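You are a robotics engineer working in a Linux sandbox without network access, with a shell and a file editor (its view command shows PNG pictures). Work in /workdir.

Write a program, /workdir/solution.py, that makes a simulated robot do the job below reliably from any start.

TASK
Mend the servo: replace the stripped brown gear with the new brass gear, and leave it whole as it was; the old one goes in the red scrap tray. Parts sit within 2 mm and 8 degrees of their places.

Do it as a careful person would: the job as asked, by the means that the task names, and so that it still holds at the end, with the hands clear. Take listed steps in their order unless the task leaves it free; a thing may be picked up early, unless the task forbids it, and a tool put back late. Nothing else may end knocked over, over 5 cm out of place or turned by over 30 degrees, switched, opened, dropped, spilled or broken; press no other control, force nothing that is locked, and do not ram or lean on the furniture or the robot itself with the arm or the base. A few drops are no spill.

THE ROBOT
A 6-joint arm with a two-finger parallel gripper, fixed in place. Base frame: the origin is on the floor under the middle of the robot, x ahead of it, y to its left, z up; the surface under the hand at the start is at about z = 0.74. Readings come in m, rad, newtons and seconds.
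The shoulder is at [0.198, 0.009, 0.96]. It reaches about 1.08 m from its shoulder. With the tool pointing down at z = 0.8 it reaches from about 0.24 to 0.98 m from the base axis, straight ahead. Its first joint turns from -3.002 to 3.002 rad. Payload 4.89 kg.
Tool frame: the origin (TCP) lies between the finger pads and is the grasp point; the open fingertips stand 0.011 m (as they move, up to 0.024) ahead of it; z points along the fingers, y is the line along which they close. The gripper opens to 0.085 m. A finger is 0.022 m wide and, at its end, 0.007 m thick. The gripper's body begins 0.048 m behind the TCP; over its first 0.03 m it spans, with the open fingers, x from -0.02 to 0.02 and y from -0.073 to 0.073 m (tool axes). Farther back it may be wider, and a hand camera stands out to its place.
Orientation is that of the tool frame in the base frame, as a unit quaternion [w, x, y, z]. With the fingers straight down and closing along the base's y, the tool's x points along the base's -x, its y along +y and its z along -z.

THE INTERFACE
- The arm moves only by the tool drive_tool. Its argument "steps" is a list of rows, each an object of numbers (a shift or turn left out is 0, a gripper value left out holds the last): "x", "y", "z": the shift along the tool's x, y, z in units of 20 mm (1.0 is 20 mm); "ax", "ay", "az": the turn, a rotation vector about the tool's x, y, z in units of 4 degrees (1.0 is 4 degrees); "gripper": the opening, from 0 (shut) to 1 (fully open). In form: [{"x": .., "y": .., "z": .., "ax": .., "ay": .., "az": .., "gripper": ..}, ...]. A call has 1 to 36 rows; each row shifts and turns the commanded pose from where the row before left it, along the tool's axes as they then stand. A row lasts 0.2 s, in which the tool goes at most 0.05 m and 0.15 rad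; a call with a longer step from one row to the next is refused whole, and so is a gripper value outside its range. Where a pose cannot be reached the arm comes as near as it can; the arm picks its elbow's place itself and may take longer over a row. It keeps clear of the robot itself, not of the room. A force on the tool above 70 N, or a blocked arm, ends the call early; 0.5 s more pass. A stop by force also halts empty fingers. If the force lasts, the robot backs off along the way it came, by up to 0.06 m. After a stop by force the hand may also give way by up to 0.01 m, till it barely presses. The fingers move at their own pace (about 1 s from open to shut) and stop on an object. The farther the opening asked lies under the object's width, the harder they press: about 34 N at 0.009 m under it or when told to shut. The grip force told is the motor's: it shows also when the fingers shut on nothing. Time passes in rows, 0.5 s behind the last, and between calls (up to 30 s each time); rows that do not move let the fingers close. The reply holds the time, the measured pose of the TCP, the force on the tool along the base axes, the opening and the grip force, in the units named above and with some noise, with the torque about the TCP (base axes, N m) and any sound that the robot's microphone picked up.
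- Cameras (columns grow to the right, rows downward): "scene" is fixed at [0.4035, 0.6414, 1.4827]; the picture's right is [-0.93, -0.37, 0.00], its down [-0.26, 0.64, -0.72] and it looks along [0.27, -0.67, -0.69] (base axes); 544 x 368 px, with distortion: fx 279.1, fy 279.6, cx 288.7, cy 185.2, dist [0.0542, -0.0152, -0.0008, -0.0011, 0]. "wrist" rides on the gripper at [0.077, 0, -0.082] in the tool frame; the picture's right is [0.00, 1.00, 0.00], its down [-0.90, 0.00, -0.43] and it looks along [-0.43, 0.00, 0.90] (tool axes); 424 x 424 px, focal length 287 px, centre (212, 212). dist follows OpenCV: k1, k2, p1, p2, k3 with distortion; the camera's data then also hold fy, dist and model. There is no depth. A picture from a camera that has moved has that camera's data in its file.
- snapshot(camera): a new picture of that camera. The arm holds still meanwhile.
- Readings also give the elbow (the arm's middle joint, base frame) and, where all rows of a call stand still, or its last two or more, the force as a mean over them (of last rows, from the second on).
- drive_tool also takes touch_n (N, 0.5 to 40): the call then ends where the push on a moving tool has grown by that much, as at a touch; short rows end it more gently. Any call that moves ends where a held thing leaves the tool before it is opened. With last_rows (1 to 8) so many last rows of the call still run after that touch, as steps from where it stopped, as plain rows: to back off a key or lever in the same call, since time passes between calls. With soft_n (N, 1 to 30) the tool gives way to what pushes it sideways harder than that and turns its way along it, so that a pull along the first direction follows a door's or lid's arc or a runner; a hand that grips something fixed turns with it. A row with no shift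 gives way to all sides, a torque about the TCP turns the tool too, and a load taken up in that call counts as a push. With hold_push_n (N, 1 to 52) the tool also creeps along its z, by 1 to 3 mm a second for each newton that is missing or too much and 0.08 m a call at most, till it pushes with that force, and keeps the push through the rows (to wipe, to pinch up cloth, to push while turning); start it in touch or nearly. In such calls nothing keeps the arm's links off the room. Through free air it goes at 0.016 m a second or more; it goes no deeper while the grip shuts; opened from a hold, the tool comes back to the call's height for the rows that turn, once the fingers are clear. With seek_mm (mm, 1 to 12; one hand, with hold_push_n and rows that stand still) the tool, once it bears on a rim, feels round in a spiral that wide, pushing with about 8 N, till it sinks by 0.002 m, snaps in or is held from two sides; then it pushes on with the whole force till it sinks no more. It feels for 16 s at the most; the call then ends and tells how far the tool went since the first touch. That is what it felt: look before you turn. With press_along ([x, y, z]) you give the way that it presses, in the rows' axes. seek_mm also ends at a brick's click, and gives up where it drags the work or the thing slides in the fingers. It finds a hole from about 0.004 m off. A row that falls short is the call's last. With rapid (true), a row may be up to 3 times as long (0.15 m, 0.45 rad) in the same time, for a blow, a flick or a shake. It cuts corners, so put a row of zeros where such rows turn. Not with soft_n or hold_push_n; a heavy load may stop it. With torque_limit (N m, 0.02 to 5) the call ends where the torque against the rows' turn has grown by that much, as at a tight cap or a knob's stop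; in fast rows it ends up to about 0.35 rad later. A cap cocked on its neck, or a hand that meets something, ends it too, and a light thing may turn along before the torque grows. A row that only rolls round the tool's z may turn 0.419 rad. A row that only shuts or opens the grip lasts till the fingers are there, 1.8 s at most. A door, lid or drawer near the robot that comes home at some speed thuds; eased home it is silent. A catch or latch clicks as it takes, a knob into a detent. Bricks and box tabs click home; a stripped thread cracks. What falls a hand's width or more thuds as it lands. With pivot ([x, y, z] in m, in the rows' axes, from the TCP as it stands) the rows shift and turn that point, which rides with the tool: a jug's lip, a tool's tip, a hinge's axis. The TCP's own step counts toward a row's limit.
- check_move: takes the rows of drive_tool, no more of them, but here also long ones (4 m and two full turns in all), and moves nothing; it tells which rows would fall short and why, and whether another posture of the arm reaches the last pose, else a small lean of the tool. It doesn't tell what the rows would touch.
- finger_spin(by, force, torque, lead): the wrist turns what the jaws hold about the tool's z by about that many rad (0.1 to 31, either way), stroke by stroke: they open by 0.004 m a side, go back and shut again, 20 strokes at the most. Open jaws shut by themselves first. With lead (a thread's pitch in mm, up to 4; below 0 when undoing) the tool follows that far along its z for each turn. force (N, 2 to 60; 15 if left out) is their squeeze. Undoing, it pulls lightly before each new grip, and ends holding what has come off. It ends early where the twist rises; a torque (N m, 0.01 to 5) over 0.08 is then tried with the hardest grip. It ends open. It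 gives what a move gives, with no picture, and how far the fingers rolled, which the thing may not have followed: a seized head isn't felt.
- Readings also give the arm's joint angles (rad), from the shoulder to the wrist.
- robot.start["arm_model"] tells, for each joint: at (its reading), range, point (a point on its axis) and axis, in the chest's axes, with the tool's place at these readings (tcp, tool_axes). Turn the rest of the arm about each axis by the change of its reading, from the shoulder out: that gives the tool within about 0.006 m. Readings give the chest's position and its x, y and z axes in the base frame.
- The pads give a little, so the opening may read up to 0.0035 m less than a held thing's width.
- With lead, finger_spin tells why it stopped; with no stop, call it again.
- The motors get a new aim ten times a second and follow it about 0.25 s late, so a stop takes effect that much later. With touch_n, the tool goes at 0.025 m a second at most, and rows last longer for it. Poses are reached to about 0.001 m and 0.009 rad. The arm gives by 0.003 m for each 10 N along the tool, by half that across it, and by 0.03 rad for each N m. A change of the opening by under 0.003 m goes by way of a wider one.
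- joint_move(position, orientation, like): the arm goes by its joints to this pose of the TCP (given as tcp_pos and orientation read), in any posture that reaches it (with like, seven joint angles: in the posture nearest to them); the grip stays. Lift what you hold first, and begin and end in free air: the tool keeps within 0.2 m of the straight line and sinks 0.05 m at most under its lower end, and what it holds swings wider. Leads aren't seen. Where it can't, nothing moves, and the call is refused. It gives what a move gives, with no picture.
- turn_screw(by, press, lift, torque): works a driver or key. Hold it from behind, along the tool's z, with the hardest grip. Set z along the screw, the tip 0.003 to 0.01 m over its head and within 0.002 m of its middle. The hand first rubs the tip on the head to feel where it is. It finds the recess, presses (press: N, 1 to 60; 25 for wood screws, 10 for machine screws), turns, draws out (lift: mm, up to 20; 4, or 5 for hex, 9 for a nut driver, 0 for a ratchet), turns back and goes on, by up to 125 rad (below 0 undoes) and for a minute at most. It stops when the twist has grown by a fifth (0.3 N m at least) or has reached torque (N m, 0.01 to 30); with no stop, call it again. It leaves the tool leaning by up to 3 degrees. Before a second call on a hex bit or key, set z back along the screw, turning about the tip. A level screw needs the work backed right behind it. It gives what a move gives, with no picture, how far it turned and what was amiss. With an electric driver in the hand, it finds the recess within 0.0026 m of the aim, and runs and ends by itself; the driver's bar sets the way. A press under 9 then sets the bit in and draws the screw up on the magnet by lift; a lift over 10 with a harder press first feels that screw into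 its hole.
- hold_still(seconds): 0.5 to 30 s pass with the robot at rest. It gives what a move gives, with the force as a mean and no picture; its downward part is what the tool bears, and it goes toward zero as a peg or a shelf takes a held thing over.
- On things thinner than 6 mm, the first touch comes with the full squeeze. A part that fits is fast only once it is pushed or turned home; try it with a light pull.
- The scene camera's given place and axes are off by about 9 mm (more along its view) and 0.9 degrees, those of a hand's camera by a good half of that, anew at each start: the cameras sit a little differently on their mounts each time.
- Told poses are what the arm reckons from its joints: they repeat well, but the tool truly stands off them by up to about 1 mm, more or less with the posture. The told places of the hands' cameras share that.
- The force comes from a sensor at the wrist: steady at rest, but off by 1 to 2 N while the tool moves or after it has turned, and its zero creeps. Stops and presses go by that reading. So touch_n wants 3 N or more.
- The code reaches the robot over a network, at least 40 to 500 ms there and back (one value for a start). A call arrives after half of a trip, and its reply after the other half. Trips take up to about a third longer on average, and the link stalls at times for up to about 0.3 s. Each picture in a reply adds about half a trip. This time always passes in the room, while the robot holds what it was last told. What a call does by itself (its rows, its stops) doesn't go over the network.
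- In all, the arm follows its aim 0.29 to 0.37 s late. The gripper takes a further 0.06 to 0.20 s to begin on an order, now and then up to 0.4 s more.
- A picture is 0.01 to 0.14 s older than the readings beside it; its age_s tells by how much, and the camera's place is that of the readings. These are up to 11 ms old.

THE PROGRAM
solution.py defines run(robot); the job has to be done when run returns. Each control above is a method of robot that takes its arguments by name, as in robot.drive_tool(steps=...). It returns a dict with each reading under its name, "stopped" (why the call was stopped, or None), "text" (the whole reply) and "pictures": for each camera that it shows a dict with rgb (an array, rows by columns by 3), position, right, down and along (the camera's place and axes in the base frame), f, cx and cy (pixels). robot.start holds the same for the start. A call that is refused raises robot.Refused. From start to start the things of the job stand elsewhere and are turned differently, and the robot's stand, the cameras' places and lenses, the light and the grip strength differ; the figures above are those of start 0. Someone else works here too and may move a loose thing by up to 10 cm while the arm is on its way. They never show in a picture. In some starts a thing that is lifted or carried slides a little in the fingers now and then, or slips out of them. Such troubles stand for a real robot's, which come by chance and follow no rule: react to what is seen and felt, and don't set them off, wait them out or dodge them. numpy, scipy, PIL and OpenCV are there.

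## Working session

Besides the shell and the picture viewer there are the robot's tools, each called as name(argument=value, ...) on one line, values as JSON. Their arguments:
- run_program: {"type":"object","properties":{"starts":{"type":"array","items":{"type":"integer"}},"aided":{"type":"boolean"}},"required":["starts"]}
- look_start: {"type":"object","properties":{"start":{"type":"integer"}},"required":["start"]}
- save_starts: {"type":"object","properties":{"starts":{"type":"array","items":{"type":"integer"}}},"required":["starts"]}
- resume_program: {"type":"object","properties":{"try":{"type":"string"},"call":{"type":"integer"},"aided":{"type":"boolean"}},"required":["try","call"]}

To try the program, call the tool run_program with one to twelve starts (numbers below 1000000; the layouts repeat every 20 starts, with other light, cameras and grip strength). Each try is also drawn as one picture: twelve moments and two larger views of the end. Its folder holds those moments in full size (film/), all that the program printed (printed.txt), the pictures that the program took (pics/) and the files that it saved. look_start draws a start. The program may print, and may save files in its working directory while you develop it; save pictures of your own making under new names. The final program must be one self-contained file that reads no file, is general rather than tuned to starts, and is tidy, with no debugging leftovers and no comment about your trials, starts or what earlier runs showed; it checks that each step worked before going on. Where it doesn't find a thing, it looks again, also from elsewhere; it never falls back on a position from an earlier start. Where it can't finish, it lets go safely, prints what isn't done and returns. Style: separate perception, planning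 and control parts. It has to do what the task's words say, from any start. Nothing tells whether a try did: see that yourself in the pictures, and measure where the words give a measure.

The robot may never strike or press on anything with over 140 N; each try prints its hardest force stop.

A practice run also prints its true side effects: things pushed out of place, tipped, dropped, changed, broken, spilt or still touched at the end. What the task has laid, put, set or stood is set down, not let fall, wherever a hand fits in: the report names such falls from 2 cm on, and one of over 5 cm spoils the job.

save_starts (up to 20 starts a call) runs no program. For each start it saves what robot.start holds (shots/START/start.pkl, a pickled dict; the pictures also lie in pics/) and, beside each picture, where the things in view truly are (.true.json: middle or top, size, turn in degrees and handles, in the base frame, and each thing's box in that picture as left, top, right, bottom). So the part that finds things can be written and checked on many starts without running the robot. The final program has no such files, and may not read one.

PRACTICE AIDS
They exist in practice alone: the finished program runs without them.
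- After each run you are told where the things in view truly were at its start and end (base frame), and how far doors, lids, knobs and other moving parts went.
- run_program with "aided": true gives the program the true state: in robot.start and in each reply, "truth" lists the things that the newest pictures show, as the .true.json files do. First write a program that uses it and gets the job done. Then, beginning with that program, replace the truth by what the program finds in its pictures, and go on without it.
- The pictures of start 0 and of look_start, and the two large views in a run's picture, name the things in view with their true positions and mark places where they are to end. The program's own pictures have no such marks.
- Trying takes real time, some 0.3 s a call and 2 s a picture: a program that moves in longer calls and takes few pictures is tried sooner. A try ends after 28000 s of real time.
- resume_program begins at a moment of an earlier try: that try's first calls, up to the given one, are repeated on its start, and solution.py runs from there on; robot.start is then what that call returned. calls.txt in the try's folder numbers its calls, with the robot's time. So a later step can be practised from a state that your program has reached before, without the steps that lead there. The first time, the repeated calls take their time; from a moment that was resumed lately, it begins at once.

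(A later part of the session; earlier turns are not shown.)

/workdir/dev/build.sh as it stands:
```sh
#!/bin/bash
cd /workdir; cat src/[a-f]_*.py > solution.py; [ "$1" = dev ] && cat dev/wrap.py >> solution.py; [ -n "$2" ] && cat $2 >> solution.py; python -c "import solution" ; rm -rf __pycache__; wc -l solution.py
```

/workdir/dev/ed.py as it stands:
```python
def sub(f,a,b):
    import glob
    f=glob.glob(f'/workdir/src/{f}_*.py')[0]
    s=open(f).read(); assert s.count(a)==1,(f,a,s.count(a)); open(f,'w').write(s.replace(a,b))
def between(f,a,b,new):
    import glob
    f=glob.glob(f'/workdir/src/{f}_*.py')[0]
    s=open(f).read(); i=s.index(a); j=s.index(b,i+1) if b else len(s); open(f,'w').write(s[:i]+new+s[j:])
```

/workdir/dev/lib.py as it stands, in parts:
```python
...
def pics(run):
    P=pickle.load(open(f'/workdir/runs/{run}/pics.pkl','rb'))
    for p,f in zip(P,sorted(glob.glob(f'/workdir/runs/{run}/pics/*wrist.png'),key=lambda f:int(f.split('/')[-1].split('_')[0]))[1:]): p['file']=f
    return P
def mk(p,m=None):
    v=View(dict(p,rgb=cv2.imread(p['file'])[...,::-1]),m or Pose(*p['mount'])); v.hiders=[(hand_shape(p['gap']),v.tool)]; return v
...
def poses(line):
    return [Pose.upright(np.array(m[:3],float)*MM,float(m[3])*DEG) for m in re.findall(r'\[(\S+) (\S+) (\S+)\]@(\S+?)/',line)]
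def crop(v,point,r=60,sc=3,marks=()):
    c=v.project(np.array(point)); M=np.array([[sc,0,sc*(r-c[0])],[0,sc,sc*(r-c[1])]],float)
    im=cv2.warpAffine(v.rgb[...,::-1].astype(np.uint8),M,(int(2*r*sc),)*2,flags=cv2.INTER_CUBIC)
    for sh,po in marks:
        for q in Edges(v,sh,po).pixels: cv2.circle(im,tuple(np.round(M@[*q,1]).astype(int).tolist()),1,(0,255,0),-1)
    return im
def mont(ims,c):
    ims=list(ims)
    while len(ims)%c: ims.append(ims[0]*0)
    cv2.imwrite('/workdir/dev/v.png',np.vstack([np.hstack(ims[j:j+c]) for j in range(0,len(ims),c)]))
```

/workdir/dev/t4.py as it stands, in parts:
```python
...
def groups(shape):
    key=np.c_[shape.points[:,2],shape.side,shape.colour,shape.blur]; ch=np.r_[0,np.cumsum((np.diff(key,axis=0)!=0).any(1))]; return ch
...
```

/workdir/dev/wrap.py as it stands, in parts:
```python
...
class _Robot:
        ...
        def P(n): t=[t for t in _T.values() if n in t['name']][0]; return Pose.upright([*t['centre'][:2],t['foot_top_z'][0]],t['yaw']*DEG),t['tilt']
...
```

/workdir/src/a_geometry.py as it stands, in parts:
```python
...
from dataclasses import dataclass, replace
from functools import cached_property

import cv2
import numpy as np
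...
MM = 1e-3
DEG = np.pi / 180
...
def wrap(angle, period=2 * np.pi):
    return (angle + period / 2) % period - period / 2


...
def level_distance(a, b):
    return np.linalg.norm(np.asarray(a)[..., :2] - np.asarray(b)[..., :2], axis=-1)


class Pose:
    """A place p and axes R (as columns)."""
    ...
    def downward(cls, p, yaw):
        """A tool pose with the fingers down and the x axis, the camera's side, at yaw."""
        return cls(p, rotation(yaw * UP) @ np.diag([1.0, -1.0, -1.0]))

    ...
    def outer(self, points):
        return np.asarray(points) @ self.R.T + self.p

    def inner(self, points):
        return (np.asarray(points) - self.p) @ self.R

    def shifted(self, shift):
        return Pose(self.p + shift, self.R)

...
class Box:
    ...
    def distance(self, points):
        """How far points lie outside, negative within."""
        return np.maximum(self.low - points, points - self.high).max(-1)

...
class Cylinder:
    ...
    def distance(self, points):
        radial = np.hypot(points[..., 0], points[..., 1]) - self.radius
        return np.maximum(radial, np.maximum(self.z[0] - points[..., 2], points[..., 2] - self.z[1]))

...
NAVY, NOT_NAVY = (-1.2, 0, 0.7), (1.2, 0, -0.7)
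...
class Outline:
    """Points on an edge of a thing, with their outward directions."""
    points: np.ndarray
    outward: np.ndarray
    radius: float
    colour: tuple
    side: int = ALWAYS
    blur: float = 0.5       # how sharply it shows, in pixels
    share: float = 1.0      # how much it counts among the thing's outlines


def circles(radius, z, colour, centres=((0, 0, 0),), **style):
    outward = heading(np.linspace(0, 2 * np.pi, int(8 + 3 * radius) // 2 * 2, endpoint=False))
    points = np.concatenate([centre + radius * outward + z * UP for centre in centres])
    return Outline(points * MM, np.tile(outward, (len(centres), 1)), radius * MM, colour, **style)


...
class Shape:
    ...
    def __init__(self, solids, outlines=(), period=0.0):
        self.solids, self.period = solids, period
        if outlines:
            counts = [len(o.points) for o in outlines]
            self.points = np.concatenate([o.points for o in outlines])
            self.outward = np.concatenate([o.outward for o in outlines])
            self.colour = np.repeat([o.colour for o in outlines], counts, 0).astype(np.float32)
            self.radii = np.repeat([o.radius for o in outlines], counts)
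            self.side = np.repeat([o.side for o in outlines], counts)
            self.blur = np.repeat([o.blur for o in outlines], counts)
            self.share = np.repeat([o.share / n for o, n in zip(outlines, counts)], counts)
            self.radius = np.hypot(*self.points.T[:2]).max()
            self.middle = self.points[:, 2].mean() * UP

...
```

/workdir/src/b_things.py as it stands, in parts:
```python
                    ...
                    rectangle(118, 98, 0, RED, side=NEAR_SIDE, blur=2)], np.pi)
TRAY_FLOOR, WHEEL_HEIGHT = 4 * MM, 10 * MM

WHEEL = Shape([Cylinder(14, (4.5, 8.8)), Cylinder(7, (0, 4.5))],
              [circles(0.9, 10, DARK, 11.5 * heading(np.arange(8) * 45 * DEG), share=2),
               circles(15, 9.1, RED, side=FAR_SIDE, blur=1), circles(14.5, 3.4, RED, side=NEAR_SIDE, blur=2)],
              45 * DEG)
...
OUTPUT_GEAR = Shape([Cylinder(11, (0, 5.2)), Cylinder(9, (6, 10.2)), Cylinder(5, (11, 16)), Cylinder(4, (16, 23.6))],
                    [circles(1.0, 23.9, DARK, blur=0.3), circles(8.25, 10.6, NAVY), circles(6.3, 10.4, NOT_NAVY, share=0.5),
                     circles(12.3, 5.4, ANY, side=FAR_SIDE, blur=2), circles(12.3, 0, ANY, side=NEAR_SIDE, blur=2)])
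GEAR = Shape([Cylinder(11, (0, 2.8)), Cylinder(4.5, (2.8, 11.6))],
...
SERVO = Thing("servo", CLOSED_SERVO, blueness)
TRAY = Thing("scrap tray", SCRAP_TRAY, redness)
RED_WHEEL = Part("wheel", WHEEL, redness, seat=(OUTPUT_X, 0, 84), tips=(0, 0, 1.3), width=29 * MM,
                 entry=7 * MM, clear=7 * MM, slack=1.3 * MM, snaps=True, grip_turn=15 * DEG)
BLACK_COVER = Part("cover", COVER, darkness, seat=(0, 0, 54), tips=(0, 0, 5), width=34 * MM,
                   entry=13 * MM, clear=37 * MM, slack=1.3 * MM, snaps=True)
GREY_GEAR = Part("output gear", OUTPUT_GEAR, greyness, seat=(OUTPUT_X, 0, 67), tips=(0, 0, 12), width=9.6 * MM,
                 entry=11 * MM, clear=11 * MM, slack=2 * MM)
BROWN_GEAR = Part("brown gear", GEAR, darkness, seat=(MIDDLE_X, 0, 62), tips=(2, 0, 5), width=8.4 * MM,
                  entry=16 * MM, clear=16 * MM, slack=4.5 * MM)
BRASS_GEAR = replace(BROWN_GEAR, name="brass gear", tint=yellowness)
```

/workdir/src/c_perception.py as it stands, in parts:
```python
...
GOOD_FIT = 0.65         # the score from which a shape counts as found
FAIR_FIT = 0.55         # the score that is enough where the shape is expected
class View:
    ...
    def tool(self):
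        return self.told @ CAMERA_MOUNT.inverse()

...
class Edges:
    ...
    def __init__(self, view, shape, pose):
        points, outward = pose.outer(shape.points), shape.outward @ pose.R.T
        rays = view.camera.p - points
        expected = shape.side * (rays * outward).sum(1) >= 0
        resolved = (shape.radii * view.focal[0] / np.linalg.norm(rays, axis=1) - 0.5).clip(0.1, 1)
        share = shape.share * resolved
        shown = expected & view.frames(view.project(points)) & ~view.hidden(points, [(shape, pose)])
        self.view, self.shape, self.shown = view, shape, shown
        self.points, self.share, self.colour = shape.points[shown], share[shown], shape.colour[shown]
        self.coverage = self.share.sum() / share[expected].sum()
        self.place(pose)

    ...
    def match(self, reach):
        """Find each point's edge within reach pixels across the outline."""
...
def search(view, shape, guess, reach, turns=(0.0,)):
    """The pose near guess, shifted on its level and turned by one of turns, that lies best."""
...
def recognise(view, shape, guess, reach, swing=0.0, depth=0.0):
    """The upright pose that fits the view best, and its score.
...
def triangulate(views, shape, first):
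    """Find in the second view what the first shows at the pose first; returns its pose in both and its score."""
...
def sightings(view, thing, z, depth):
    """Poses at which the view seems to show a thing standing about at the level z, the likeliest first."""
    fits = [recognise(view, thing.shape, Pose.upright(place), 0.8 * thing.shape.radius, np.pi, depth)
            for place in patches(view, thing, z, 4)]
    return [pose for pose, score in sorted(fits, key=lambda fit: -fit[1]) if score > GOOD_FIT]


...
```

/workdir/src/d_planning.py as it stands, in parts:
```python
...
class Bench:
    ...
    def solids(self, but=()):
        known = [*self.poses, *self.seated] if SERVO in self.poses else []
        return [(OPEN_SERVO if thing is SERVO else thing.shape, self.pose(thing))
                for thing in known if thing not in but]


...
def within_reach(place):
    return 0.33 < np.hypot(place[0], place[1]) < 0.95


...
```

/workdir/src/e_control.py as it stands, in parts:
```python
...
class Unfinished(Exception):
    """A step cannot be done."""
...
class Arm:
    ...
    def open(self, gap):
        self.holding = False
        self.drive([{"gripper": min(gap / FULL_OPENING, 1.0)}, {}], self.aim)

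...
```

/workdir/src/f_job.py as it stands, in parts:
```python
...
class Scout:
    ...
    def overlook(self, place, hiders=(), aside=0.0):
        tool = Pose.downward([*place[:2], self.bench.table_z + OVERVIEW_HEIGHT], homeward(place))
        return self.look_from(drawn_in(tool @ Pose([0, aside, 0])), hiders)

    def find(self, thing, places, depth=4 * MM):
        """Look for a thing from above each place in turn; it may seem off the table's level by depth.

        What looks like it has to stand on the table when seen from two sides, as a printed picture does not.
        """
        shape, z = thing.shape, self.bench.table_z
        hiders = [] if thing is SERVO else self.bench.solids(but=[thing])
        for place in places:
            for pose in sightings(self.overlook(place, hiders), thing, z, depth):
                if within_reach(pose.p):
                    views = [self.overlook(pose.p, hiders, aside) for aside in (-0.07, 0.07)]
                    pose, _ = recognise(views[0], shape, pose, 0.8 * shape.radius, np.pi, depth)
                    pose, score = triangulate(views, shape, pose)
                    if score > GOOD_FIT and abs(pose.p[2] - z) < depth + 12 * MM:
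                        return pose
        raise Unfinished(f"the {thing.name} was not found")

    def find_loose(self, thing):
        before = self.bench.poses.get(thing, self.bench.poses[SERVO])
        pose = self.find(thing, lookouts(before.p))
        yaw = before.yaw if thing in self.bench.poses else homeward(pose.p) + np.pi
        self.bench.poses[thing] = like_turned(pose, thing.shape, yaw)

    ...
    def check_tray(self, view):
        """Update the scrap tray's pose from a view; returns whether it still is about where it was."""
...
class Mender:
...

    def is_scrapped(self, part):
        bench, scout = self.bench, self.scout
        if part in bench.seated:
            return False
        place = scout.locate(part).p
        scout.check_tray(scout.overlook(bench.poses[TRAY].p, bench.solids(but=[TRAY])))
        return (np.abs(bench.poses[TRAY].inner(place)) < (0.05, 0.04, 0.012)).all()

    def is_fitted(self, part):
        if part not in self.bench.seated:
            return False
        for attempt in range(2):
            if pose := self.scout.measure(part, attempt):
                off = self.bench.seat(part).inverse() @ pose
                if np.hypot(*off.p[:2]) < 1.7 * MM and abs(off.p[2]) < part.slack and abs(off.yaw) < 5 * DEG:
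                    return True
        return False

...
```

```bash
cd /workdir; grep -n -B8 -A14 "left the tool" runs/019_start2/log.txt | cut -c1-200; grep -n -B22 -A3 "= insert(cover.*False" runs/019_start2/log.txt | cut -c1-200; for s in 15 19; do grep -n -B7 "= measure.*None" runs/019_start$s/log.txt | cut -c1-170; done
```

```text
533-    = trim [-0.5 0.5 0.1] -> [0.2 0.1 0.0] in 2
534-      403.0 n11t [541.6 -270.7 775.9]@119.0/0.1 F[-0.6 0.0 0.1] g22.0  
535-    = lower(0.7763) -> True
536-      404.7 n3 [541.6 -270.7 776.0]@119.0/0.1 F[-0.8 -0.0 0.2] g9.6  
537-    = grip(0.0096) -> True
538-    406.5 n5 [541.3 -270.6 790.2]@119.0/0.1 F[0.1 -0.2 -0.9] g9.6   |output [542 -271 766]@-61.0/0 |bearing [542 -271 763]@-61.0/0
539-  = pick(output gear) -> True
540-  > sight_seat(output gear)
541:    408.5 n5 [541.3 -270.3 890.4]@119.1/0.3 F[-1.1 0.1 0.4] g0.0 stopped in row 5: the held thing left the tool  |output [547 -268 752]@-60.0/0 |bearing [548 -268 748]@-56.0/0
542-    ! sight_seat(output gear) Slipped()
543-  ! fit(output gear) Slipped()
544-> note_slip()
545-  409.8 n3 [541.3 -270.1 925.2]@119.0/0.5 F[-1.0 0.1 -0.4] g0.0  
546-  411.4 n2 [541.3 -270.2 925.1]@119.0/0.3 F[-0.6 -0.1 -0.7] g22.0  
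547-= note_slip() -> None
548-> is_fitted(output gear)
549-= is_fitted(output gear) -> False
550-> fit(output gear)
551-  > pick(output gear)
552-    412.5 n2 [541.3 -270.1 925.1]@119.0/0.3 F[-0.5 -0.1 -0.6] g22.0  
553-    > locate(output gear)
554-      > measure(output gear, 0)
555-        416.1 n14 [541.3 -270.4 884.5]@178.9/0.5 F[-1.2 -1.2 -0.5] g22.0  
649-    495.5 n5 [570.7 -349.6 894.5]@119.0/0.5 F[0.0 0.0 -0.2] g33.9   |gear [571 -350 881]@-61.0/0
650-    497.9 n8 [708.6 -362.4 895.3]@119.0/0.5 F[0.8 0.0 0.1] g33.9   |gear [709 -363 881]@-61.0/0
651-    pic 69
652-    > check_servo(view69)
653-      = recognise(view69, OPEN_SERVO, [678.71 -307.49 739.60]@-60.8/0.0, 0.0080, 0.1047) -> ([678.58 -307.46 739.60]@-60.9/0.0, 0.9173)
654-    = check_servo(view69) -> True
655-      = recognise(view69, COVER, [708.67 -361.59 866.45]@-61.0/0.3, 0.0050, 0.4189, 0.0010) -> ([709.09 -362.14 866.40]@-60.9/0.3, 0.9665)
656-    = held_pose(view69, COVER, [0.58 0.00 28.51]@-180.0/0.0) -> [-0.02 0.09 28.49]@180.0/0.0
657-  = sight_seat(cover) -> True
658-  > insert(cover, [0.000 0.000 0.000])
659-    500.3 n6 [678.5 -308.3 867.4]@119.0/0.5 F[0.6 -0.1 -0.2] g33.9   |gear [679 -308 854]@-61.0/0
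660-    501.8 n4 [678.4 -308.2 867.5]@118.8/0.4 F[0.3 -0.1 -0.0] g33.9  
661-    503.4 n4 [678.6 -307.4 867.6]@118.9/0.4 F[0.6 -0.0 0.1] g33.9  
662-    = trim [0.0 -0.8 0.3] -> [0.1 0.1 0.5] in 2
663-      506.1 n10t [678.4 -307.2 838.9]@118.9/0.4 F[-0.3 0.3 -0.7] g33.9   |gear [679 -307 825]@-61.0/0
664-    = lower(0.8381) -> True
665-      510.6 n24t [678.7 -307.4 826.4]@118.9/0.4 F[0.4 -0.6 1.0] g33.9 stopped in row 19: TOUCH  |gear [679 -307 813]@-61.0/0
666-      511.9 n3 [678.7 -307.5 826.4]@118.9/0.4 F[0.6 -0.6 2.8] g33.9  
667-      513.3 n3 [678.8 -307.6 826.3]@118.9/0.3 F[0.6 -0.4 5.1] g33.9  
668-      514.2 n1 [678.8 -307.5 826.4]@118.9/0.4 F[0.8 -0.1 1.0] g33.9  
669-    = press(0.8191, 5.5000) -> 0.8263
670-    516.3 n6 [678.6 -307.0 842.2]@118.9/0.4 F[0.6 -0.3 -0.2] g33.9   |gear [679 -307 828]@-61.0/0
671:  = insert(cover, [0.000 0.000 0.000]) -> False
672-  > sight_seat(cover)
673-    517.7 n3 [678.9 -307.4 895.0]@118.9/0.4 F[0.2 -0.3 -0.1] g33.9   |gear [679 -307 881]@-61.0/0
674-    519.6 n6 [708.6 -362.4 894.9]@118.9/0.4 F[0.8 -0.4 0.2] g33.9   |gear [709 -362 881]@-61.0/0
236-      211.8 n12 [414.0 -317.1 884.4]@155.5/0.1 F[1.6 -2.2 -1.4] g46.0  
237-      pic 30
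238-      = recognise(view30, COVER, [414.64 -317.31 740.17]@-84.4/0.0, 0.0250, 0.4189) -> ([414.16 -317.87 740.17]@-84.3/0.0, 0.8948)
239-      216.5 n15 [413.7 -317.3 802.7]@95.3/0.0 F[0.3 0.1 -0.5] g46.0   |gear [319 -328 754]@-81.0/0
240-      pic 31
241-      = recognise(view31, COVER, [414.16 -317.87 740.17]@-84.3/0.0, 0.0080, 0.4189) -> ([424.07 -324.82 740.17]@-79.0/0.0, 0.0734)
242-      = refine (view30, view31) COVER [418.71 -319.68 742.92]@-79.0/0.0 -> ([421.34 -317.41 738.98]@-84.0/0.0, 0.0384)
243:    = measure(cover, 0) -> None
604-    486.4 n2 [552.0 -390.1 857.2]@136.2/0.3 F[0.8 0.3 0.8] g40.7  
605-    > locate(wheel)
606-      > measure(wheel, 0)
607-        487.7 n2 [551.8 -390.0 885.6]@136.2/0.3 F[0.0 0.4 -0.5] g40.7  
608-        490.7 n11 [478.0 -309.3 884.8]@91.8/0.3 F[-0.0 0.4 0.4] g40.7  
609-        pic 60
610-        = recognise(view60, WHEEL, [477.80 -309.29 740.18]@-43.2/0.0, 0.0250, 0.4189) -> ([504.55 -338.81 740.18]@-20.9/0.0, 0.1738)
611:      = measure(wheel, 0) -> None
```

```bash
cd /workdir && cat > dev/finds.py <<'E'
import re,glob,sys
for f in sorted(glob.glob(f'/workdir/runs/{sys.argv[1]}*/log.txt')):
    out=[]; n=None
    for l in open(f):
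        t=l.strip()
        if m:=re.match(r'> find\((.*?),',t): name=m[1].split()[0]; n=0; sc=[]
        elif n is not None:
            if t.startswith('pic'): n+=1
            if t.startswith('= refine'): sc.append(t[-6:-3])
            if t[2:].startswith('find('): out.append(f'{name}:{n}({" ".join(sc)})'); n=None
    print(f.split('/')[-2],*out)
E
python dev/finds.py 019
```

```text
019_start15 servo:3(.85) scrap:3(.97) brass:3(.97) wheel:3(.85) cover:5(.45 .94) cover:3(.94) output:4(.77) brown:4(.96)
019_start16 servo:3(.89) scrap:3(.95) brass:3(.92) wheel:3(.87) cover:3(.91) output:3(.76) brown:8(.44 .47 .98)
019_start17 servo:3(.89) scrap:3(.95) brass:3(.87) wheel:3(.89) cover:5(.28 .94) output:3(.81) brown:6(.24 .97)
019_start18 servo:3(.89) scrap:3(.97) brass:3(.90) wheel:6(.16 .93) cover:3(.80) output:4(.80) brown:12(.24 .51 .57 .38 .97)
019_start19 servo:3(.95) scrap:3(.95) brass:3(.94) wheel:3(.88) cover:3(.98) output:3(.81) brown:3(.98) wheel:3(.90)
019_start2 servo:3(.89) scrap:3(.91) brass:3(.96) wheel:7(.64 .87) cover:3(.90) output:4(.73) brown:8(.10 .16 .98)
019_start9 servo:3(.90) scrap:3(.96) brass:3(.95) wheel:3(.81) cover:7(.24 .41 .80) output:4(.67) brown:8(.29 .16 .96)
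```

```bash
cd /workdir && cat > /tmp/b.py <<'E'
exec(open('/workdir/dev/lib.py').read())
ims=[]
for r in sorted(glob.glob('runs/019*')):
    r=r[5:]; P=pics(r)
    for l in open(f'runs/{r}/log.txt'):
        if (m:=re.match(r'\s*= refine \(view(\d+), view(\d+)\) (\w+)',l)) and P[int(m[1])]['tag']=='overlook':
            s=float(l.strip()[-7:-1]); sh=globals()[m[3]]; po=poses(l)[1]
            if .43<s<.77:
                print(r,m[3],s,po.p)
                for k in (1,2): ims.append(crop(mk(P[int(m[k])]),po.outer(sh.middle),25,4,[(sh,po)] if k==1 else []))
mont(ims,6)
E
python /tmp/b.py
```

```text
019_start15 COVER 0.453 [ 0.78 -0.15  0.73]
019_start16 OUTPUT_GEAR 0.76 [0.15 0.47 0.74]
019_start16 GEAR 0.4493 [0.2  0.75 0.77]
019_start16 GEAR 0.4702 [0.24 0.75 0.74]
019_start18 GEAR 0.5143 [ 0.89 -0.14  0.77]
019_start18 GEAR 0.5709 [ 0.85 -0.12  0.74]
019_start2 WHEEL 0.6461 [ 0.67 -0.19  0.74]
019_start2 OUTPUT_GEAR 0.7399 [ 0.54 -0.27  0.74]
019_start9 OUTPUT_GEAR 0.6756 [ 0.59 -0.34  0.74]
```

View /workdir/dev/v.png

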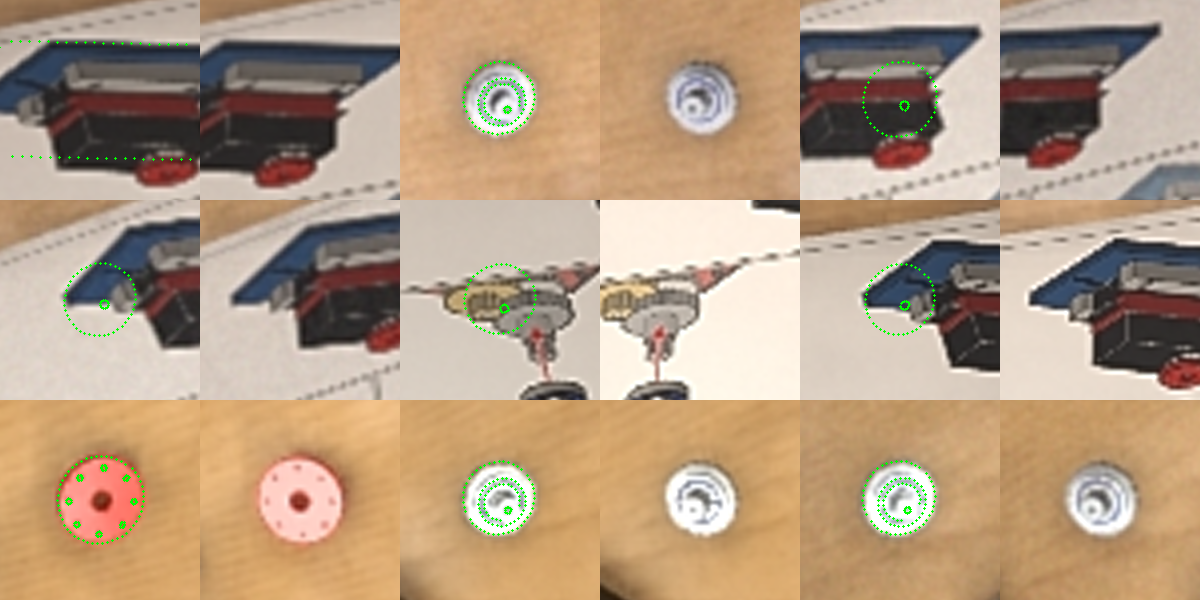

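```bash
cd /workdir && python - <<'E'
exec(open('/workdir/dev/ed.py').read())
sub('a','    radius: float\n    colour','    size: float             # half the width of what it bounds\n    colour')
sub('a','def circles(radius, z, colour, centres=((0, 0, 0),), **style):','def circles(radius, z, colour, centres=((0, 0, 0),), size=None, **style):')
sub('a','(len(centres), 1)), radius * MM, colour','(len(centres), 1)), (size or radius) * MM, colour')
sub('a','self.radii = np.repeat([o.radius','self.size = np.repeat([o.size')
sub('c','shape.radii','shape.size')
sub('b','circles(8.25, 10.6, NAVY), circles(6.3, 10.4, NOT_NAVY, share=0.5),','\n                     circles(8.25, 10.6, NAVY, size=1.2), circles(6.3, 10.4, NOT_NAVY, size=1.2, share=0.5),')
sub('b','blur=0.3), \n','blur=0.3),\n')
between('f','        shape, z = thing.shape','    def find_loose','''        shape, z, before = thing.shape, self.bench.table_z, self.bench.poses.get(thing)
        hiders = [] if thing is SERVO else self.bench.solids(but=[thing])

        def unexpected(pose):
            return before is None or level_distance(pose.p, before.p) > 0.12

        for place, baseline in zip(places, cycle([0.07, 0.1])):
            for pose in sorted(sightings(self.overlook(place, hiders), thing, z, depth), key=unexpected):
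                if within_reach(pose.p):
                    views = [self.overlook(pose.p, hiders, aside) for aside in (-baseline, baseline)]
                    pose, _ = recognise(views[0], shape, pose, 0.8 * shape.radius, np.pi, depth)
                    pose, score = triangulate(views, shape, pose)
                    if score > (GOOD_FIT if unexpected(pose) else FAIR_FIT) and abs(pose.p[2] - z) < depth + 12 * MM:
                        return pose
        raise Unfinished(f"the {thing.name} was not found")

''')
sub('a','cached_property\n','cached_property\nfrom itertools import cycle\n')
E
cat > dev/stats.py <<'E'
exec(open('/workdir/dev/lib.py').read())
from collections import defaultdict as dd
S=dd(list); PT={p.name:p for p in (RED_WHEEL,BLACK_COVER,GREY_GEAR,BROWN_GEAR,BRASS_GEAR)}
for f in sorted(g for a in sys.argv[1:] for g in glob.glob(f'/workdir/runs/{a}*/log.txt')):
    L=open(f).read().split('\n'); run=f.split('/')[-2]; stack=[]
    for i,l in enumerate(L):
        t=l.strip()
        if t.startswith('> '): stack.append(t[2:].split('(')[0]); 
        if t[:2] in('= ','! ') and stack and t[2:].startswith(stack[-1]+'('): stack.pop()
        m=re.match(r'> (fit|take_off|scrap|is_\w+)\((.*)\)',t)
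        if m: step,part=m.groups()
        if re.match(r'[\d.]+ n',t): tool=poses(t)[0]; F=np.array(re.search(r'F\[(.*?)\]',t)[1].split(),float); gap=float(re.search(r' g([\d.-]+)',t)[1])
        sc=re.search(r', ([\d.]+)\)$',t); sc=sc and float(sc[1]); top=stack[-1] if stack else ''
        if t.startswith('= recognise') and top=='sight_seat':
            a,b=poses(t); ih=[*((b.p-a.p)@Pose.downward([0,0,0],tool.yaw).R)[:2]/MM,sc]
        if t.startswith('= held_pose') and 'None' not in t:
            a,b=poses(t); corr=(b.p-a.p)/MM; S['inhand '+part].append([*ih,corr[0],corr[2]])
        if t.startswith('= recognise') and top=='check_servo':
            a,b=poses(t); servo=b; S['servo'].append([*a.inner(b.p)[:2]/MM,wrap(b.yaw-a.yaw)/DEG,sc])
        if t.startswith('= recognise') and top=='check_tray': S['tray'].append([sc])
        if t.startswith('= trim'): aim=tool.shifted(-np.array(re.findall(r'\[(.*?)\]',t)[1].split(),float)*MM)
        if t.startswith('= press') and top=='insert' and 'None' not in t:
            z=[float(x) for x in re.findall(r'[\d.]+',t)]; d=[*((tool.p-aim.p)@Pose.downward([0,0,0],tool.yaw).R)[:2]/MM,(z[2]-z[0])/MM-3]
        if t.startswith('= insert'):
            S['inserted '+part].append(['True' in t])
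            if 'True' in t and '0.000 0.000 0.000' in t: S['deflect '+part].append(d); S['pairs '+part].append([*corr,*d])
        if t.startswith('= refine') and top=='measure' and sc>.5:
            b=poses(t)[-1]
            if 'is_fitted' in stack: S['sits '+part].append([*(servo.inner(b.p)/MM-PT[part].seat),sc])
            else: S['loose '+part].append([((b.p[2]-servo.p[2])/MM+2)%4-2,sc])
for k,v in sorted(S.items()):
    v=np.array(v,float)
    if k.startswith('pairs'): print(k,'slope of deflection on correction',np.array([np.polyfit(v[:,j],v[:,3+j],1)[0] for j in range(3)])); continue
    if k.startswith('inserted'): print(k,int(v.sum()),'of',len(v)); continue
    print(f'{k:20s} n{len(v)} mean',v.mean(0),'sd',v.std(0),'min',v.min(0),'max',v.max(0))
E
dev/build.sh dev
```

```text
1302 solution.py
```

run_program(starts=[20,21,22,23,24,25,26,27,28,29,30,31], aided=true)

```text
start 20: the program ran to its end; ended at 489 s after 275 calls; force stops 0; side effects: none; picture: runs/020_start20/film.png
truly, at the start (base frame, m): servo in its vice middle [0.59, -0.279, 0.779], turned -44.0 degrees; new brass gear middle [0.622, -0.471, 0.75], turned 102.0 degrees; grey output gear middle [0.578, -0.268, 0.819], turned -44.0 degrees; black gear cover middle [0.59, -0.279, 0.808], turned -44.0 degrees; red servo wheel middle [0.578, -0.268, 0.829], turned -44.0 degrees; scrap tray top [0.631, -0.096, 0.744], turned -72.0 degrees; red scrap tray middle [0.631, -0.096, 0.755], turned -72.0 degrees; servo leaflet middle [0.865, -0.295, 0.873], turned -88.0 degrees
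truly, at the end (base frame, m): servo in its vice middle [0.589, -0.279, 0.779], turned -44.0 degrees; grey output gear middle [0.578, -0.268, 0.819], turned -44.0 degrees; black gear cover middle [0.589, -0.279, 0.808], turned -44.0 degrees; red servo wheel middle [0.578, -0.268, 0.829], turned -44.0 degrees; stripped brown gear middle [0.631, -0.096, 0.75], turned -19.0 degrees; scrap tray top [0.631, -0.096, 0.744], turned -72.0 degrees; red scrap tray middle [0.631, -0.096, 0.755], turned -72.0 degrees; servo leaflet middle [0.865, -0.295, 0.873], turned -88.0 degrees
The servo is mended and the brown gear is in the scrap tray.
TRUTH ok; 56 pics cpu 10;

start 21: the program ran to its end; ended at 526 s after 289 calls; force stops 0; side effects: none; picture: runs/020_start21/film.png
truly, at the start (base frame, m): servo in its vice middle [0.647, -0.359, 0.779], turned -122.0 degrees; new brass gear middle [0.587, -0.605, 0.75], turned -132.0 degrees; black gear cover middle [0.647, -0.359, 0.808], turned -122.0 degrees; red servo wheel middle [0.656, -0.346, 0.829], turned -122.0 degrees; scrap tray top [0.607, -0.182, 0.744], turned -76.0 degrees; white servo tray middle [0.607, -0.617, 0.749], turned -97.0 degrees; red scrap tray middle [0.607, -0.182, 0.755], turned -76.0 degrees; servo leaflet middle [0.853, -0.336, 0.873], turned -92.0 degrees
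truly, at the end (base frame, m): servo in its vice middle [0.647, -0.359, 0.779], turned -122.0 degrees; black gear cover middle [0.647, -0.359, 0.808], turned -122.0 degrees; red servo wheel middle [0.656, -0.346, 0.829], turned -123.0 degrees; stripped brown gear middle [0.608, -0.182, 0.75], turned -27.0 degrees; scrap tray top [0.607, -0.182, 0.744], turned -76.0 degrees; red scrap tray middle [0.607, -0.182, 0.755], turned -76.0 degrees; servo leaflet middle [0.853, -0.336, 0.873], turned -92.0 degrees
The servo is mended and the brown gear is in the scrap tray.
TRUTH ok; 56 pics cpu 12;

start 22: the program ran to its end; ended at 487 s after 272 calls; force stops 0; side effects: none; picture: runs/020_start22/film.png
truly, at the start (base frame, m): servo in its vice middle [0.679, -0.308, 0.779], turned -61.0 degrees; new brass gear middle [0.583, -0.209, 0.746], turned -81.0 degrees; black gear cover middle [0.679, -0.308, 0.808], turned -61.0 degrees; red servo wheel middle [0.671, -0.294, 0.829], turned -61.0 degrees; scrap tray top [0.609, -0.042, 0.744], turned -77.0 degrees; teal junior t-shirt middle [0.616, 0.299, 0.778], its own corners (two of the hem, then the upper outer ends) [[0.609, 0.276, 0.773], [0.642, 0.297, 0.746], [0.557, 0.323, 0.745], [0.712, 0.36, 0.745]], the middle of its top edge [0.631, 0.369, 0.746], 17% lying open; white laundry tub middle [0.61, 0.31, 0.775], turned 0.0 degrees; red scrap tray middle [0.609, -0.042, 0.755], turned -77.0 degrees
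truly, at the end (base frame, m): servo in its vice middle [0.678, -0.308, 0.779], turned -61.0 degrees; black gear cover middle [0.678, -0.308, 0.808], turned -61.0 degrees; red servo wheel middle [0.671, -0.294, 0.829], turned -61.0 degrees; stripped brown gear middle [0.609, -0.042, 0.75], turned -4.0 degrees; scrap tray top [0.609, -0.042, 0.744], turned -77.0 degrees; red scrap tray middle [0.609, -0.042, 0.755], turned -77.0 degrees; servo leaflet middle [0.865, -0.26, 0.873], turned -90.0 degrees
The servo is mended and the brown gear is in the scrap tray.
TRUTH ok; 56 pics cpu 12;

start 23: the program ran to its end; ended at 530 s after 300 calls; force stops 0; side effects: none; picture: runs/020_start23/film.png
truly, at the start (base frame, m): servo in its vice middle [0.271, 0.493, 0.779], turned -44.0 degrees; new brass gear middle [0.316, 0.612, 0.746], turned -106.0 degrees; black gear cover middle [0.271, 0.493, 0.808], turned -44.0 degrees; red servo wheel middle [0.259, 0.505, 0.829], turned -44.0 degrees; scrap tray top [0.122, 0.592, 0.744], turned 0.0 degrees; red scrap tray middle [0.122, 0.592, 0.755], turned 0.0 degrees; teal junior t-shirt middle [-0.249, 0.566, 0.778], its own corners (two of the hem, then the upper outer ends) [[-0.226, 0.559, 0.773], [-0.247, 0.592, 0.746], [-0.273, 0.507, 0.745], [-0.309, 0.662, 0.745]], the middle of its top edge [-0.318, 0.581, 0.746], 17% lying open; white laundry tub middle [-0.26, 0.56, 0.775], turned 90.0 degrees
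truly, at the end (base frame, m): servo in its vice middle [0.27, 0.493, 0.779], turned -44.0 degrees; grey output gear middle [0.259, 0.504, 0.819], turned -44.0 degrees; black gear cover middle [0.27, 0.493, 0.808], turned -44.0 degrees; red servo wheel middle [0.259, 0.504, 0.829], turned -44.0 degrees; stripped brown gear middle [0.143, 0.614, 0.75], turned 73.0 degrees; scrap tray top [0.122, 0.592, 0.744], turned 0.0 degrees; red scrap tray middle [0.122, 0.592, 0.755], turned 0.0 degrees; servo leaflet middle [0.312, 0.804, 0.873], turned 4.0 degrees
The servo is mended and the brown gear is in the scrap tray.
TRUTH ok; 67 pics cpu 11; measure(brown gear)

start 24: the program ran to its end; ended at 541 s after 298 calls; force stops 0; side effects: none; picture: runs/020_start24/film.png
truly, at the start (base frame, m): servo in its vice middle [0.407, 0.586, 0.779], turned -19.0 degrees; new brass gear middle [0.637, 0.499, 0.75], turned 0.0 degrees; black gear cover middle [0.407, 0.586, 0.808], turned -19.0 degrees; red servo wheel middle [0.392, 0.591, 0.829], turned -19.0 degrees; scrap tray top [0.205, 0.572, 0.744], turned 13.0 degrees; red scrap tray middle [0.205, 0.572, 0.755], turned 13.0 degrees
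truly, at the end (base frame, m): servo in its vice middle [0.407, 0.586, 0.779], turned -19.0 degrees; black gear cover middle [0.407, 0.586, 0.808], turned -19.0 degrees; red servo wheel middle [0.392, 0.591, 0.829], turned -19.0 degrees; stripped brown gear middle [0.205, 0.572, 0.75], turned 70.0 degrees; scrap tray top [0.205, 0.572, 0.744], turned 13.0 degrees; red scrap tray middle [0.205, 0.572, 0.755], turned 13.0 degrees; servo leaflet middle [0.426, 0.8, 0.873], turned 2.0 degrees
The servo is mended and the brown gear is in the scrap tray.
TRUTH ok; 56 pics cpu 10;

start 25: the program ran to its end; ended at 476 s after 271 calls; force stops 0; side effects: none; picture: runs/020_start25/film.png
truly, at the start (base frame, m): servo in its vice middle [0.578, -0.268, 0.779], turned -78.0 degrees; new brass gear middle [0.673, -0.438, 0.746], turned 174.0 degrees; black gear cover middle [0.578, -0.268, 0.808], turned -78.0 degrees; red servo wheel middle [0.575, -0.252, 0.829], turned -78.0 degrees; scrap tray top [0.712, -0.238, 0.744], turned 175.0 degrees; red scrap tray middle [0.712, -0.238, 0.755], turned 175.0 degrees; white servo tray middle [0.679, -0.591, 0.749], turned -92.0 degrees
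truly, at the end (base frame, m): servo in its vice middle [0.578, -0.268, 0.779], turned -78.0 degrees; grey output gear middle [0.574, -0.252, 0.819], turned -78.0 degrees; black gear cover middle [0.578, -0.268, 0.808], turned -78.0 degrees; red servo wheel middle [0.575, -0.252, 0.829], turned -78.0 degrees; stripped brown gear middle [0.712, -0.238, 0.75], turned -18.0 degrees; scrap tray top [0.712, -0.238, 0.744], turned 175.0 degrees; red scrap tray middle [0.712, -0.238, 0.755], turned 175.0 degrees; servo leaflet middle [0.914, -0.332, 0.873], turned -89.0 degrees
The servo is mended and the brown gear is in the scrap tray.
TRUTH ok; 56 pics cpu 10;

start 26: the program ran to its end; ended at 533 s after 297 calls; force stops 0; side effects: none; picture: runs/020_start26/film.png
truly, at the start (base frame, m): servo in its vice middle [0.323, 0.546, 0.779], turned 7.0 degrees; black gear cover middle [0.323, 0.546, 0.808], turned 7.0 degrees; red servo wheel middle [0.307, 0.544, 0.829], turned 7.0 degrees; scrap tray top [0.162, 0.589, 0.744], turned 20.0 degrees; teal junior t-shirt middle [-0.199, 0.566, 0.778], its own corners (two of the hem, then the upper outer ends) [[-0.176, 0.559, 0.773], [-0.197, 0.592, 0.746], [-0.223, 0.507, 0.745], [-0.259, 0.662, 0.745]], the middle of its top edge [-0.268, 0.581, 0.746], 17% lying open; white laundry tub middle [-0.21, 0.56, 0.775], turned 90.0 degrees; red scrap tray middle [0.162, 0.589, 0.755], turned 20.0 degrees
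truly, at the end (base frame, m): servo in its vice middle [0.323, 0.546, 0.779], turned 7.0 degrees; black gear cover middle [0.323, 0.546, 0.808], turned 7.0 degrees; red servo wheel middle [0.307, 0.544, 0.829], turned 7.0 degrees; stripped brown gear middle [0.162, 0.591, 0.75], turned 74.0 degrees; scrap tray top [0.162, 0.589, 0.744], turned 20.0 degrees; red scrap tray middle [0.162, 0.589, 0.755], turned 20.0 degrees; servo leaflet middle [0.332, 0.803, 0.873], turned 0.0 degrees
The servo is mended and the brown gear is in the scrap tray.
TRUTH ok; 62 pics cpu 12; pick(wheel); measure(wheel)

start 27: the program ran to its end; ended at 540 s after 272 calls; force stops 0; side effects: none; picture: runs/020_start27/film.png
truly, at the start (base frame, m): servo in its vice middle [0.338, 0.6, 0.779], turned -25.0 degrees; new brass gear middle [0.543, 0.601, 0.75], turned -113.0 degrees; black gear cover middle [0.338, 0.6, 0.808], turned -25.0 degrees; red servo wheel middle [0.323, 0.607, 0.829], turned -25.0 degrees; scrap tray top [0.186, 0.618, 0.744], turned 0.0 degrees; teal junior t-shirt middle [-0.199, 0.566, 0.778], its own corners (two of the hem, then the upper outer ends) [[-0.176, 0.559, 0.773], [-0.197, 0.592, 0.746], [-0.223, 0.507, 0.745], [-0.259, 0.662, 0.745]], the middle of its top edge [-0.268, 0.581, 0.746], 17% lying open; white laundry tub middle [-0.21, 0.56, 0.775], turned 90.0 degrees
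truly, at the end (base frame, m): servo in its vice middle [0.338, 0.6, 0.779], turned -25.0 degrees; black gear cover middle [0.338, 0.6, 0.808], turned -25.0 degrees; red servo wheel middle [0.323, 0.607, 0.829], turned -25.0 degrees; stripped brown gear middle [0.186, 0.616, 0.75], turned 73.0 degrees; scrap tray top [0.186, 0.618, 0.744], turned 0.0 degrees; red scrap tray middle [0.186, 0.618, 0.755], turned 0.0 degrees; servo leaflet middle [0.424, 0.802, 0.873], turned 1.0 degrees
The servo is mended and the brown gear is in the scrap tray.
TRUTH ok; 56 pics cpu 10;

start 28: the program ran to its end; ended at 548 s after 293 calls; force stops 0; side effects: none; picture: runs/020_start28/film.png
truly, at the start (base frame, m): servo in its vice middle [0.248, 0.634, 0.779], turned -8.0 degrees; new brass gear middle [0.327, 0.509, 0.746], turned -57.0 degrees; black gear cover middle [0.248, 0.634, 0.808], turned -8.0 degrees; red servo wheel middle [0.232, 0.636, 0.829], turned -8.0 degrees; scrap tray top [0.295, 0.379, 0.744], turned 90.0 degrees; teal junior t-shirt middle [-0.249, 0.566, 0.778], its own corners (two of the hem, then the upper outer ends) [[-0.226, 0.559, 0.773], [-0.247, 0.592, 0.746], [-0.273, 0.507, 0.745], [-0.309, 0.662, 0.745]], the middle of its top edge [-0.318, 0.581, 0.746], 17% lying open; white laundry tub middle [-0.26, 0.56, 0.775], turned 90.0 degrees
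truly, at the end (base frame, m): servo in its vice middle [0.248, 0.634, 0.779], turned -8.0 degrees; black gear cover middle [0.248, 0.634, 0.808], turned -9.0 degrees; red servo wheel middle [0.232, 0.636, 0.829], turned -8.0 degrees; stripped brown gear middle [0.294, 0.378, 0.75], turned 52.0 degrees; scrap tray top [0.295, 0.379, 0.744], turned 90.0 degrees; red scrap tray middle [0.295, 0.379, 0.755], turned 90.0 degrees
The servo is mended and the brown gear is in the scrap tray.
TRUTH ok; 60 pics cpu 16;

start 29: the program ran to its end; ended at 523 s after 288 calls; force stops 0; side effects: none; picture: runs/020_start29/film.png
truly, at the start (base frame, m): servo in its vice middle [0.677, -0.277, 0.779], turned -85.0 degrees; new brass gear middle [0.631, -0.472, 0.75], turned -48.0 degrees; black gear cover middle [0.677, -0.277, 0.808], turned -85.0 degrees; red servo wheel middle [0.676, -0.261, 0.829], turned -85.0 degrees; scrap tray top [0.7, -0.097, 0.744], turned -80.0 degrees; white servo tray middle [0.652, -0.517, 0.749], turned -95.0 degrees
truly, at the end (base frame, m): servo in its vice middle [0.677, -0.277, 0.779], turned -85.0 degrees; black gear cover middle [0.677, -0.277, 0.808], turned -85.0 degrees; red servo wheel middle [0.676, -0.261, 0.829], turned -85.0 degrees; stripped brown gear middle [0.701, -0.097, 0.75], turned -8.0 degrees; scrap tray top [0.7, -0.097, 0.744], turned -80.0 degrees; red scrap tray middle [0.7, -0.097, 0.755], turned -80.0 degrees; servo leaflet middle [0.907, -0.2, 0.873], turned -90.0 degrees
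The servo is mended and the brown gear is in the scrap tray.
TRUTH ok; 56 pics cpu 11;

start 30: the program ran to its end; ended at 518 s after 275 calls; force stops 0; side effects: none; picture: runs/020_start30/film.png
truly, at the start (base frame, m): servo in its vice middle [0.372, 0.566, 0.779], turned -41.0 degrees; new brass gear middle [0.533, 0.416, 0.746], turned -163.0 degrees; black gear cover middle [0.372, 0.566, 0.808], turned -41.0 degrees; red servo wheel middle [0.36, 0.576, 0.829], turned -41.0 degrees; scrap tray top [0.152, 0.566, 0.744], turned 16.0 degrees; red scrap tray middle [0.152, 0.566, 0.755], turned 16.0 degrees
truly, at the end (base frame, m): servo in its vice middle [0.372, 0.566, 0.779], turned -41.0 degrees; black gear cover middle [0.372, 0.566, 0.808], turned -41.0 degrees; red servo wheel middle [0.36, 0.576, 0.829], turned -42.0 degrees; stripped brown gear middle [0.152, 0.566, 0.75], turned 75.0 degrees; scrap tray top [0.152, 0.566, 0.744], turned 16.0 degrees; red scrap tray middle [0.152, 0.566, 0.755], turned 16.0 degrees; servo leaflet middle [0.315, 0.819, 0.873], turned 1.0 degrees
The servo is mended and the brown gear is in the scrap tray.
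TRUTH ok; 56 pics cpu 11;

start 31: the program ran to its end; ended at 561 s after 266 calls; force stops 0; side effects: none; picture: runs/020_start31/film.png
truly, at the start (base frame, m): servo in its vice middle [0.534, -0.283, 0.779], turned -48.0 degrees; new brass gear middle [0.665, -0.229, 0.746], turned 177.0 degrees; black gear cover middle [0.534, -0.283, 0.808], turned -48.0 degrees; red servo wheel middle [0.523, -0.271, 0.829], turned -48.0 degrees; scrap tray top [0.603, -0.067, 0.744], turned -84.0 degrees; white servo tray middle [0.615, -0.515, 0.749], turned -90.0 degrees; red scrap tray middle [0.603, -0.067, 0.755], turned -84.0 degrees
truly, at the end (base frame, m): servo in its vice middle [0.533, -0.283, 0.779], turned -48.0 degrees; grey output gear middle [0.523, -0.271, 0.819], turned -48.0 degrees; black gear cover middle [0.533, -0.283, 0.808], turned -47.0 degrees; red servo wheel middle [0.523, -0.271, 0.829], turned -48.0 degrees; stripped brown gear middle [0.603, -0.067, 0.75], turned -7.0 degrees; scrap tray top [0.603, -0.067, 0.744], turned -84.0 degrees; red scrap tray middle [0.603, -0.067, 0.755], turned -84.0 degrees; servo leaflet middle [0.849, -0.269, 0.873], turned -93.0 degrees
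The servo is mended and the brown gear is in the scrap tray.
TRUTH ok; 56 pics cpu 10;
```

```bash
cd /workdir; python dev/stats.py 019 020 | cut -c1-200; grep -n -B9 "= pick(wheel) -> False" runs/020_start26/log.txt | cut -c1-170;  grep -n "|brown" runs/020_start23/log.txt | tail -2| cut -c1-170; python dev/finds.py 020_start2[38]
```

```text
deflect brass gear   n19 mean [-0.01 -0.   -0.06] sd [0.23 0.27 0.42] min [-0.42 -0.57 -0.7 ] max [0.31 0.42 0.9 ]
deflect cover        n18 mean [ 0.09 -0.03  0.06] sd [0.28 0.29 0.19] min [-0.53 -0.49 -0.4 ] max [0.6  0.54 0.5 ]
deflect output gear  n19 mean [0.02 0.07 0.38] sd [0.22 0.26 0.4 ] min [-0.48 -0.46 -0.5 ] max [0.38 0.42 1.1 ]
deflect wheel        n19 mean [ 0.06 -0.01 -0.13] sd [0.23 0.29 0.27] min [-0.44 -0.49 -0.6 ] max [0.62 0.67 0.5 ]
inhand brass gear    n19 mean [ 0.03  0.    0.91 -0.   -0.14] sd [0.25 0.14 0.04 0.09 0.26] min [-0.34 -0.27  0.83 -0.15 -0.57] max [0.54 0.27 0.97 0.18 0.36]
inhand cover         n20 mean [ 0.08  0.03  0.97  0.07 -0.08] sd [0.37 0.11 0.01 0.33 0.57] min [-0.68 -0.19  0.95 -0.6  -0.83] max [0.71 0.3  0.99 0.61 2.08]
inhand output gear   n19 mean [ 0.3   0.02  0.93  0.08 -0.06] sd [0.3  0.11 0.02 0.11 0.3 ] min [-0.28 -0.22  0.85 -0.12 -0.59] max [0.72 0.24 0.96 0.24 0.43]
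inhand wheel         n19 mean [-0.32  0.02  0.96 -0.16 -0.15] sd [0.38 0.13 0.01 0.2  0.32] min [-1.08 -0.17  0.91 -0.59 -0.57] max [0.31 0.36 0.98 0.19 0.72]
inserted brass gear 19 of 19
inserted cover 19 of 20
inserted output gear 19 of 19
inserted wheel 19 of 19
loose brass gear     n19 mean [-0.11  0.88] sd [0.41 0.03] min [-0.82  0.83] max [0.81 0.93]
loose brown gear     n38 mean [-0.25  0.95] sd [0.41 0.01] min [-1.17  0.9 ] max [0.56 0.96]
loose cover          n38 mean [-0.25  0.87] sd [0.21 0.07] min [-0.74  0.72] max [0.2  0.98]
loose output gear    n39 mean [-0.19  0.91] sd [0.36 0.02] min [-0.97  0.82] max [0.48 0.95]
loose wheel          n39 mean [-0.38  0.96] sd [0.36 0.03] min [-1.1   0.78] max [0.33 0.98]
pairs brass gear slope of deflection on correction [ 0.57  0.21 -0.31]
pairs cover slope of deflection on correction [0.43 0.68 0.  ]
pairs output gear slope of deflection on correction [ 0.53  0.95 -0.69]
pairs wheel slope of deflection on correction [0.63 0.63 0.12]
servo                n153 mean [0.01 0.   0.   0.97] sd [0.22 0.17 0.05 0.02] min [-0.52 -0.37 -0.1   0.92] max [0.6  0.44 0.1  1.  ]
sits brass gear      n19 mean [-0.22  0.17  2.28  0.82] sd [0.25 0.25 0.39 0.05] min [-0.77 -0.27  1.6   0.7 ] max [0.21 0.78 3.2  0.88]
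sits cover           n19 mean [-0.24 -0.07  0.02  0.86] sd [0.3  0.16 0.22 0.06] min [-0.64 -0.35 -0.47  0.74] max [0.5  0.3  0.29 0.94]
sits output gear     n19 mean [0.03 0.04 0.22 0.9 ] sd [0.24 0.17 0.29 0.02] min [-0.51 -0.25 -0.29  0.85] max [0.4  0.27 0.71 0.93]
sits wheel           n19 mean [-0.15 -0.03 -0.06  0.96] sd [0.2  0.25 0.32 0.01] min [-0.54 -0.58 -0.55  0.94] max [0.27 0.38 0.74 0.98]
tray                 n57 mean [0.98] sd [0.02] min [0.91] max [1.]
549-    = locate(wheel) -> [251.58 455.76 738.82]@7.1/0.0
550-    440.7 n3 [251.9 455.8 798.5]@-157.6/0.3 F[-0.1 -0.8 0.5] g40.8   |servo [259 395 745]@16.0/0
551-    = trim [0.3 0.0 -0.5] -> [0.3 0.0 -0.5] in 0
552-      443.7 n11t [251.9 455.2 763.7]@-157.6/0.3 F[0.2 -0.4 0.2] g40.8  
553-    = lower(0.7640) -> True
554-      445.6 n3 [252.0 455.2 763.7]@-157.6/0.3 F[-0.0 -0.4 0.2] g0.0  
555-    = grip(0.0290) -> False
556-    447.4 n2 [252.0 455.2 763.8]@-157.6/0.3 F[0.0 -0.2 0.2] g41.2  
557-    448.7 n3 [251.4 455.3 798.7]@-157.6/0.3 F[0.4 -0.2 -0.2] g41.2  
558:  = pick(wheel) -> False
298:      240.6 n26t [122.5 593.7 773.8]@-101.6/0.2 F[-0.3 0.0 0.0] g8.4 stopped in row 15: TOUCH  |brown [122 592 750]@78.0/0
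612:      491.5 n15 [122.8 594.5 806.6]@-101.8/0.2 F[-5.2 1.6 -1.3] g40.9   |brown [143 614 750]@73.0/0
020_start23 servo:4(.83) scrap:3(.95) brass:3(.97) brown:8(.47 .38 .98)
020_start28 servo:4(.83) scrap:6(.96) brass:3(.94)
```

```bash
cd /workdir && grep -l -E "Slipped|left the tool" runs/*/log.txt runs/*/printed.txt; for f in $(grep -l Slipped runs/01[0-8]*/log.txt); do echo $f; grep -n -m1 -B14 Slipped $f | cut -c1-180; done
```

```text
runs/018_start9/log.txt
runs/019_start2/log.txt
runs/018_start9/printed.txt
runs/019_start2/printed.txt
runs/018_start9/log.txt
326-    278.6 n3 [586.0 -343.0 810.2]@94.6/0.2 F[0.4 0.2 1.1] g20.8  
327-    280.1 n4 [586.1 -343.3 811.0]@94.5/0.3 F[0.6 0.7 0.2] g20.8  
328-    281.6 n4 [585.9 -343.4 809.9]@94.5/0.2 F[0.8 0.4 0.1] g20.8  
329-    283.2 n4 [585.9 -343.4 810.2]@94.5/0.2 F[1.1 -0.1 0.2] g20.8  
330-    284.7 n4 [586.7 -344.0 811.2]@94.5/0.2 F[1.4 0.6 0.3] g20.8  
331-    = trim [-0.4 0.7 -0.3] -> [0.3 -0.3 0.7] in 4
332-      287.6 n11t [586.7 -344.0 775.9]@94.5/0.2 F[-0.5 -1.0 0.4] g20.8  
333-    = lower(0.7755) -> True
334-      289.3 n3 [586.7 -344.0 775.9]@94.5/0.2 F[-0.4 -1.1 0.4] g9.6  
335-    = grip(0.0096) -> True
336-    291.0 n5 [586.8 -344.0 789.6]@94.5/0.2 F[-0.9 -0.3 0.3] g9.6   |output [587 -344 761]@-85.0/0 |bearing [587 -344 758]@-85.0/0
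337-  = pick(output gear) -> True
338-  > sight_seat(output gear)
339-    292.2 n5 [586.6 -343.7 814.4]@94.5/0.2 F[-0.4 -0.5 1.3] g0.0 stopped in row 3: the held thing left the tool  |output [587 -344 752]@-85.0/0 |bearing [587 -344 748]@-85.0/0
340:    ! sight_seat(output gear) Slipped()
```

```bash
cd /workdir && python - <<'E'
exec(open('/workdir/dev/ed.py').read())
between('f','    def is_scrapped','    def is_fitted','''    def is_scrapped(self, part):
        bench = self.bench
        if part in bench.seated:
            return False
        view = self.scout.overlook(bench.poses[TRAY].p, bench.solids(but=[TRAY, part]))
        self.scout.check_tray(view)
        pose, score = recognise(view, part.shape, bench.poses[part], 50 * MM)
        return score > GOOD_FIT and TRAY_INSIDE.distance(bench.poses[TRAY].inner(pose.p)) < 0

''')
sub('b','TRAY_FLOOR, WHEEL','TRAY_INSIDE = Box((-50, 50), (-40, 40), (-10, 20))\nTRAY_FLOOR, WHEEL')
E
dev/build.sh dev
```

```text
1304 solution.py
```

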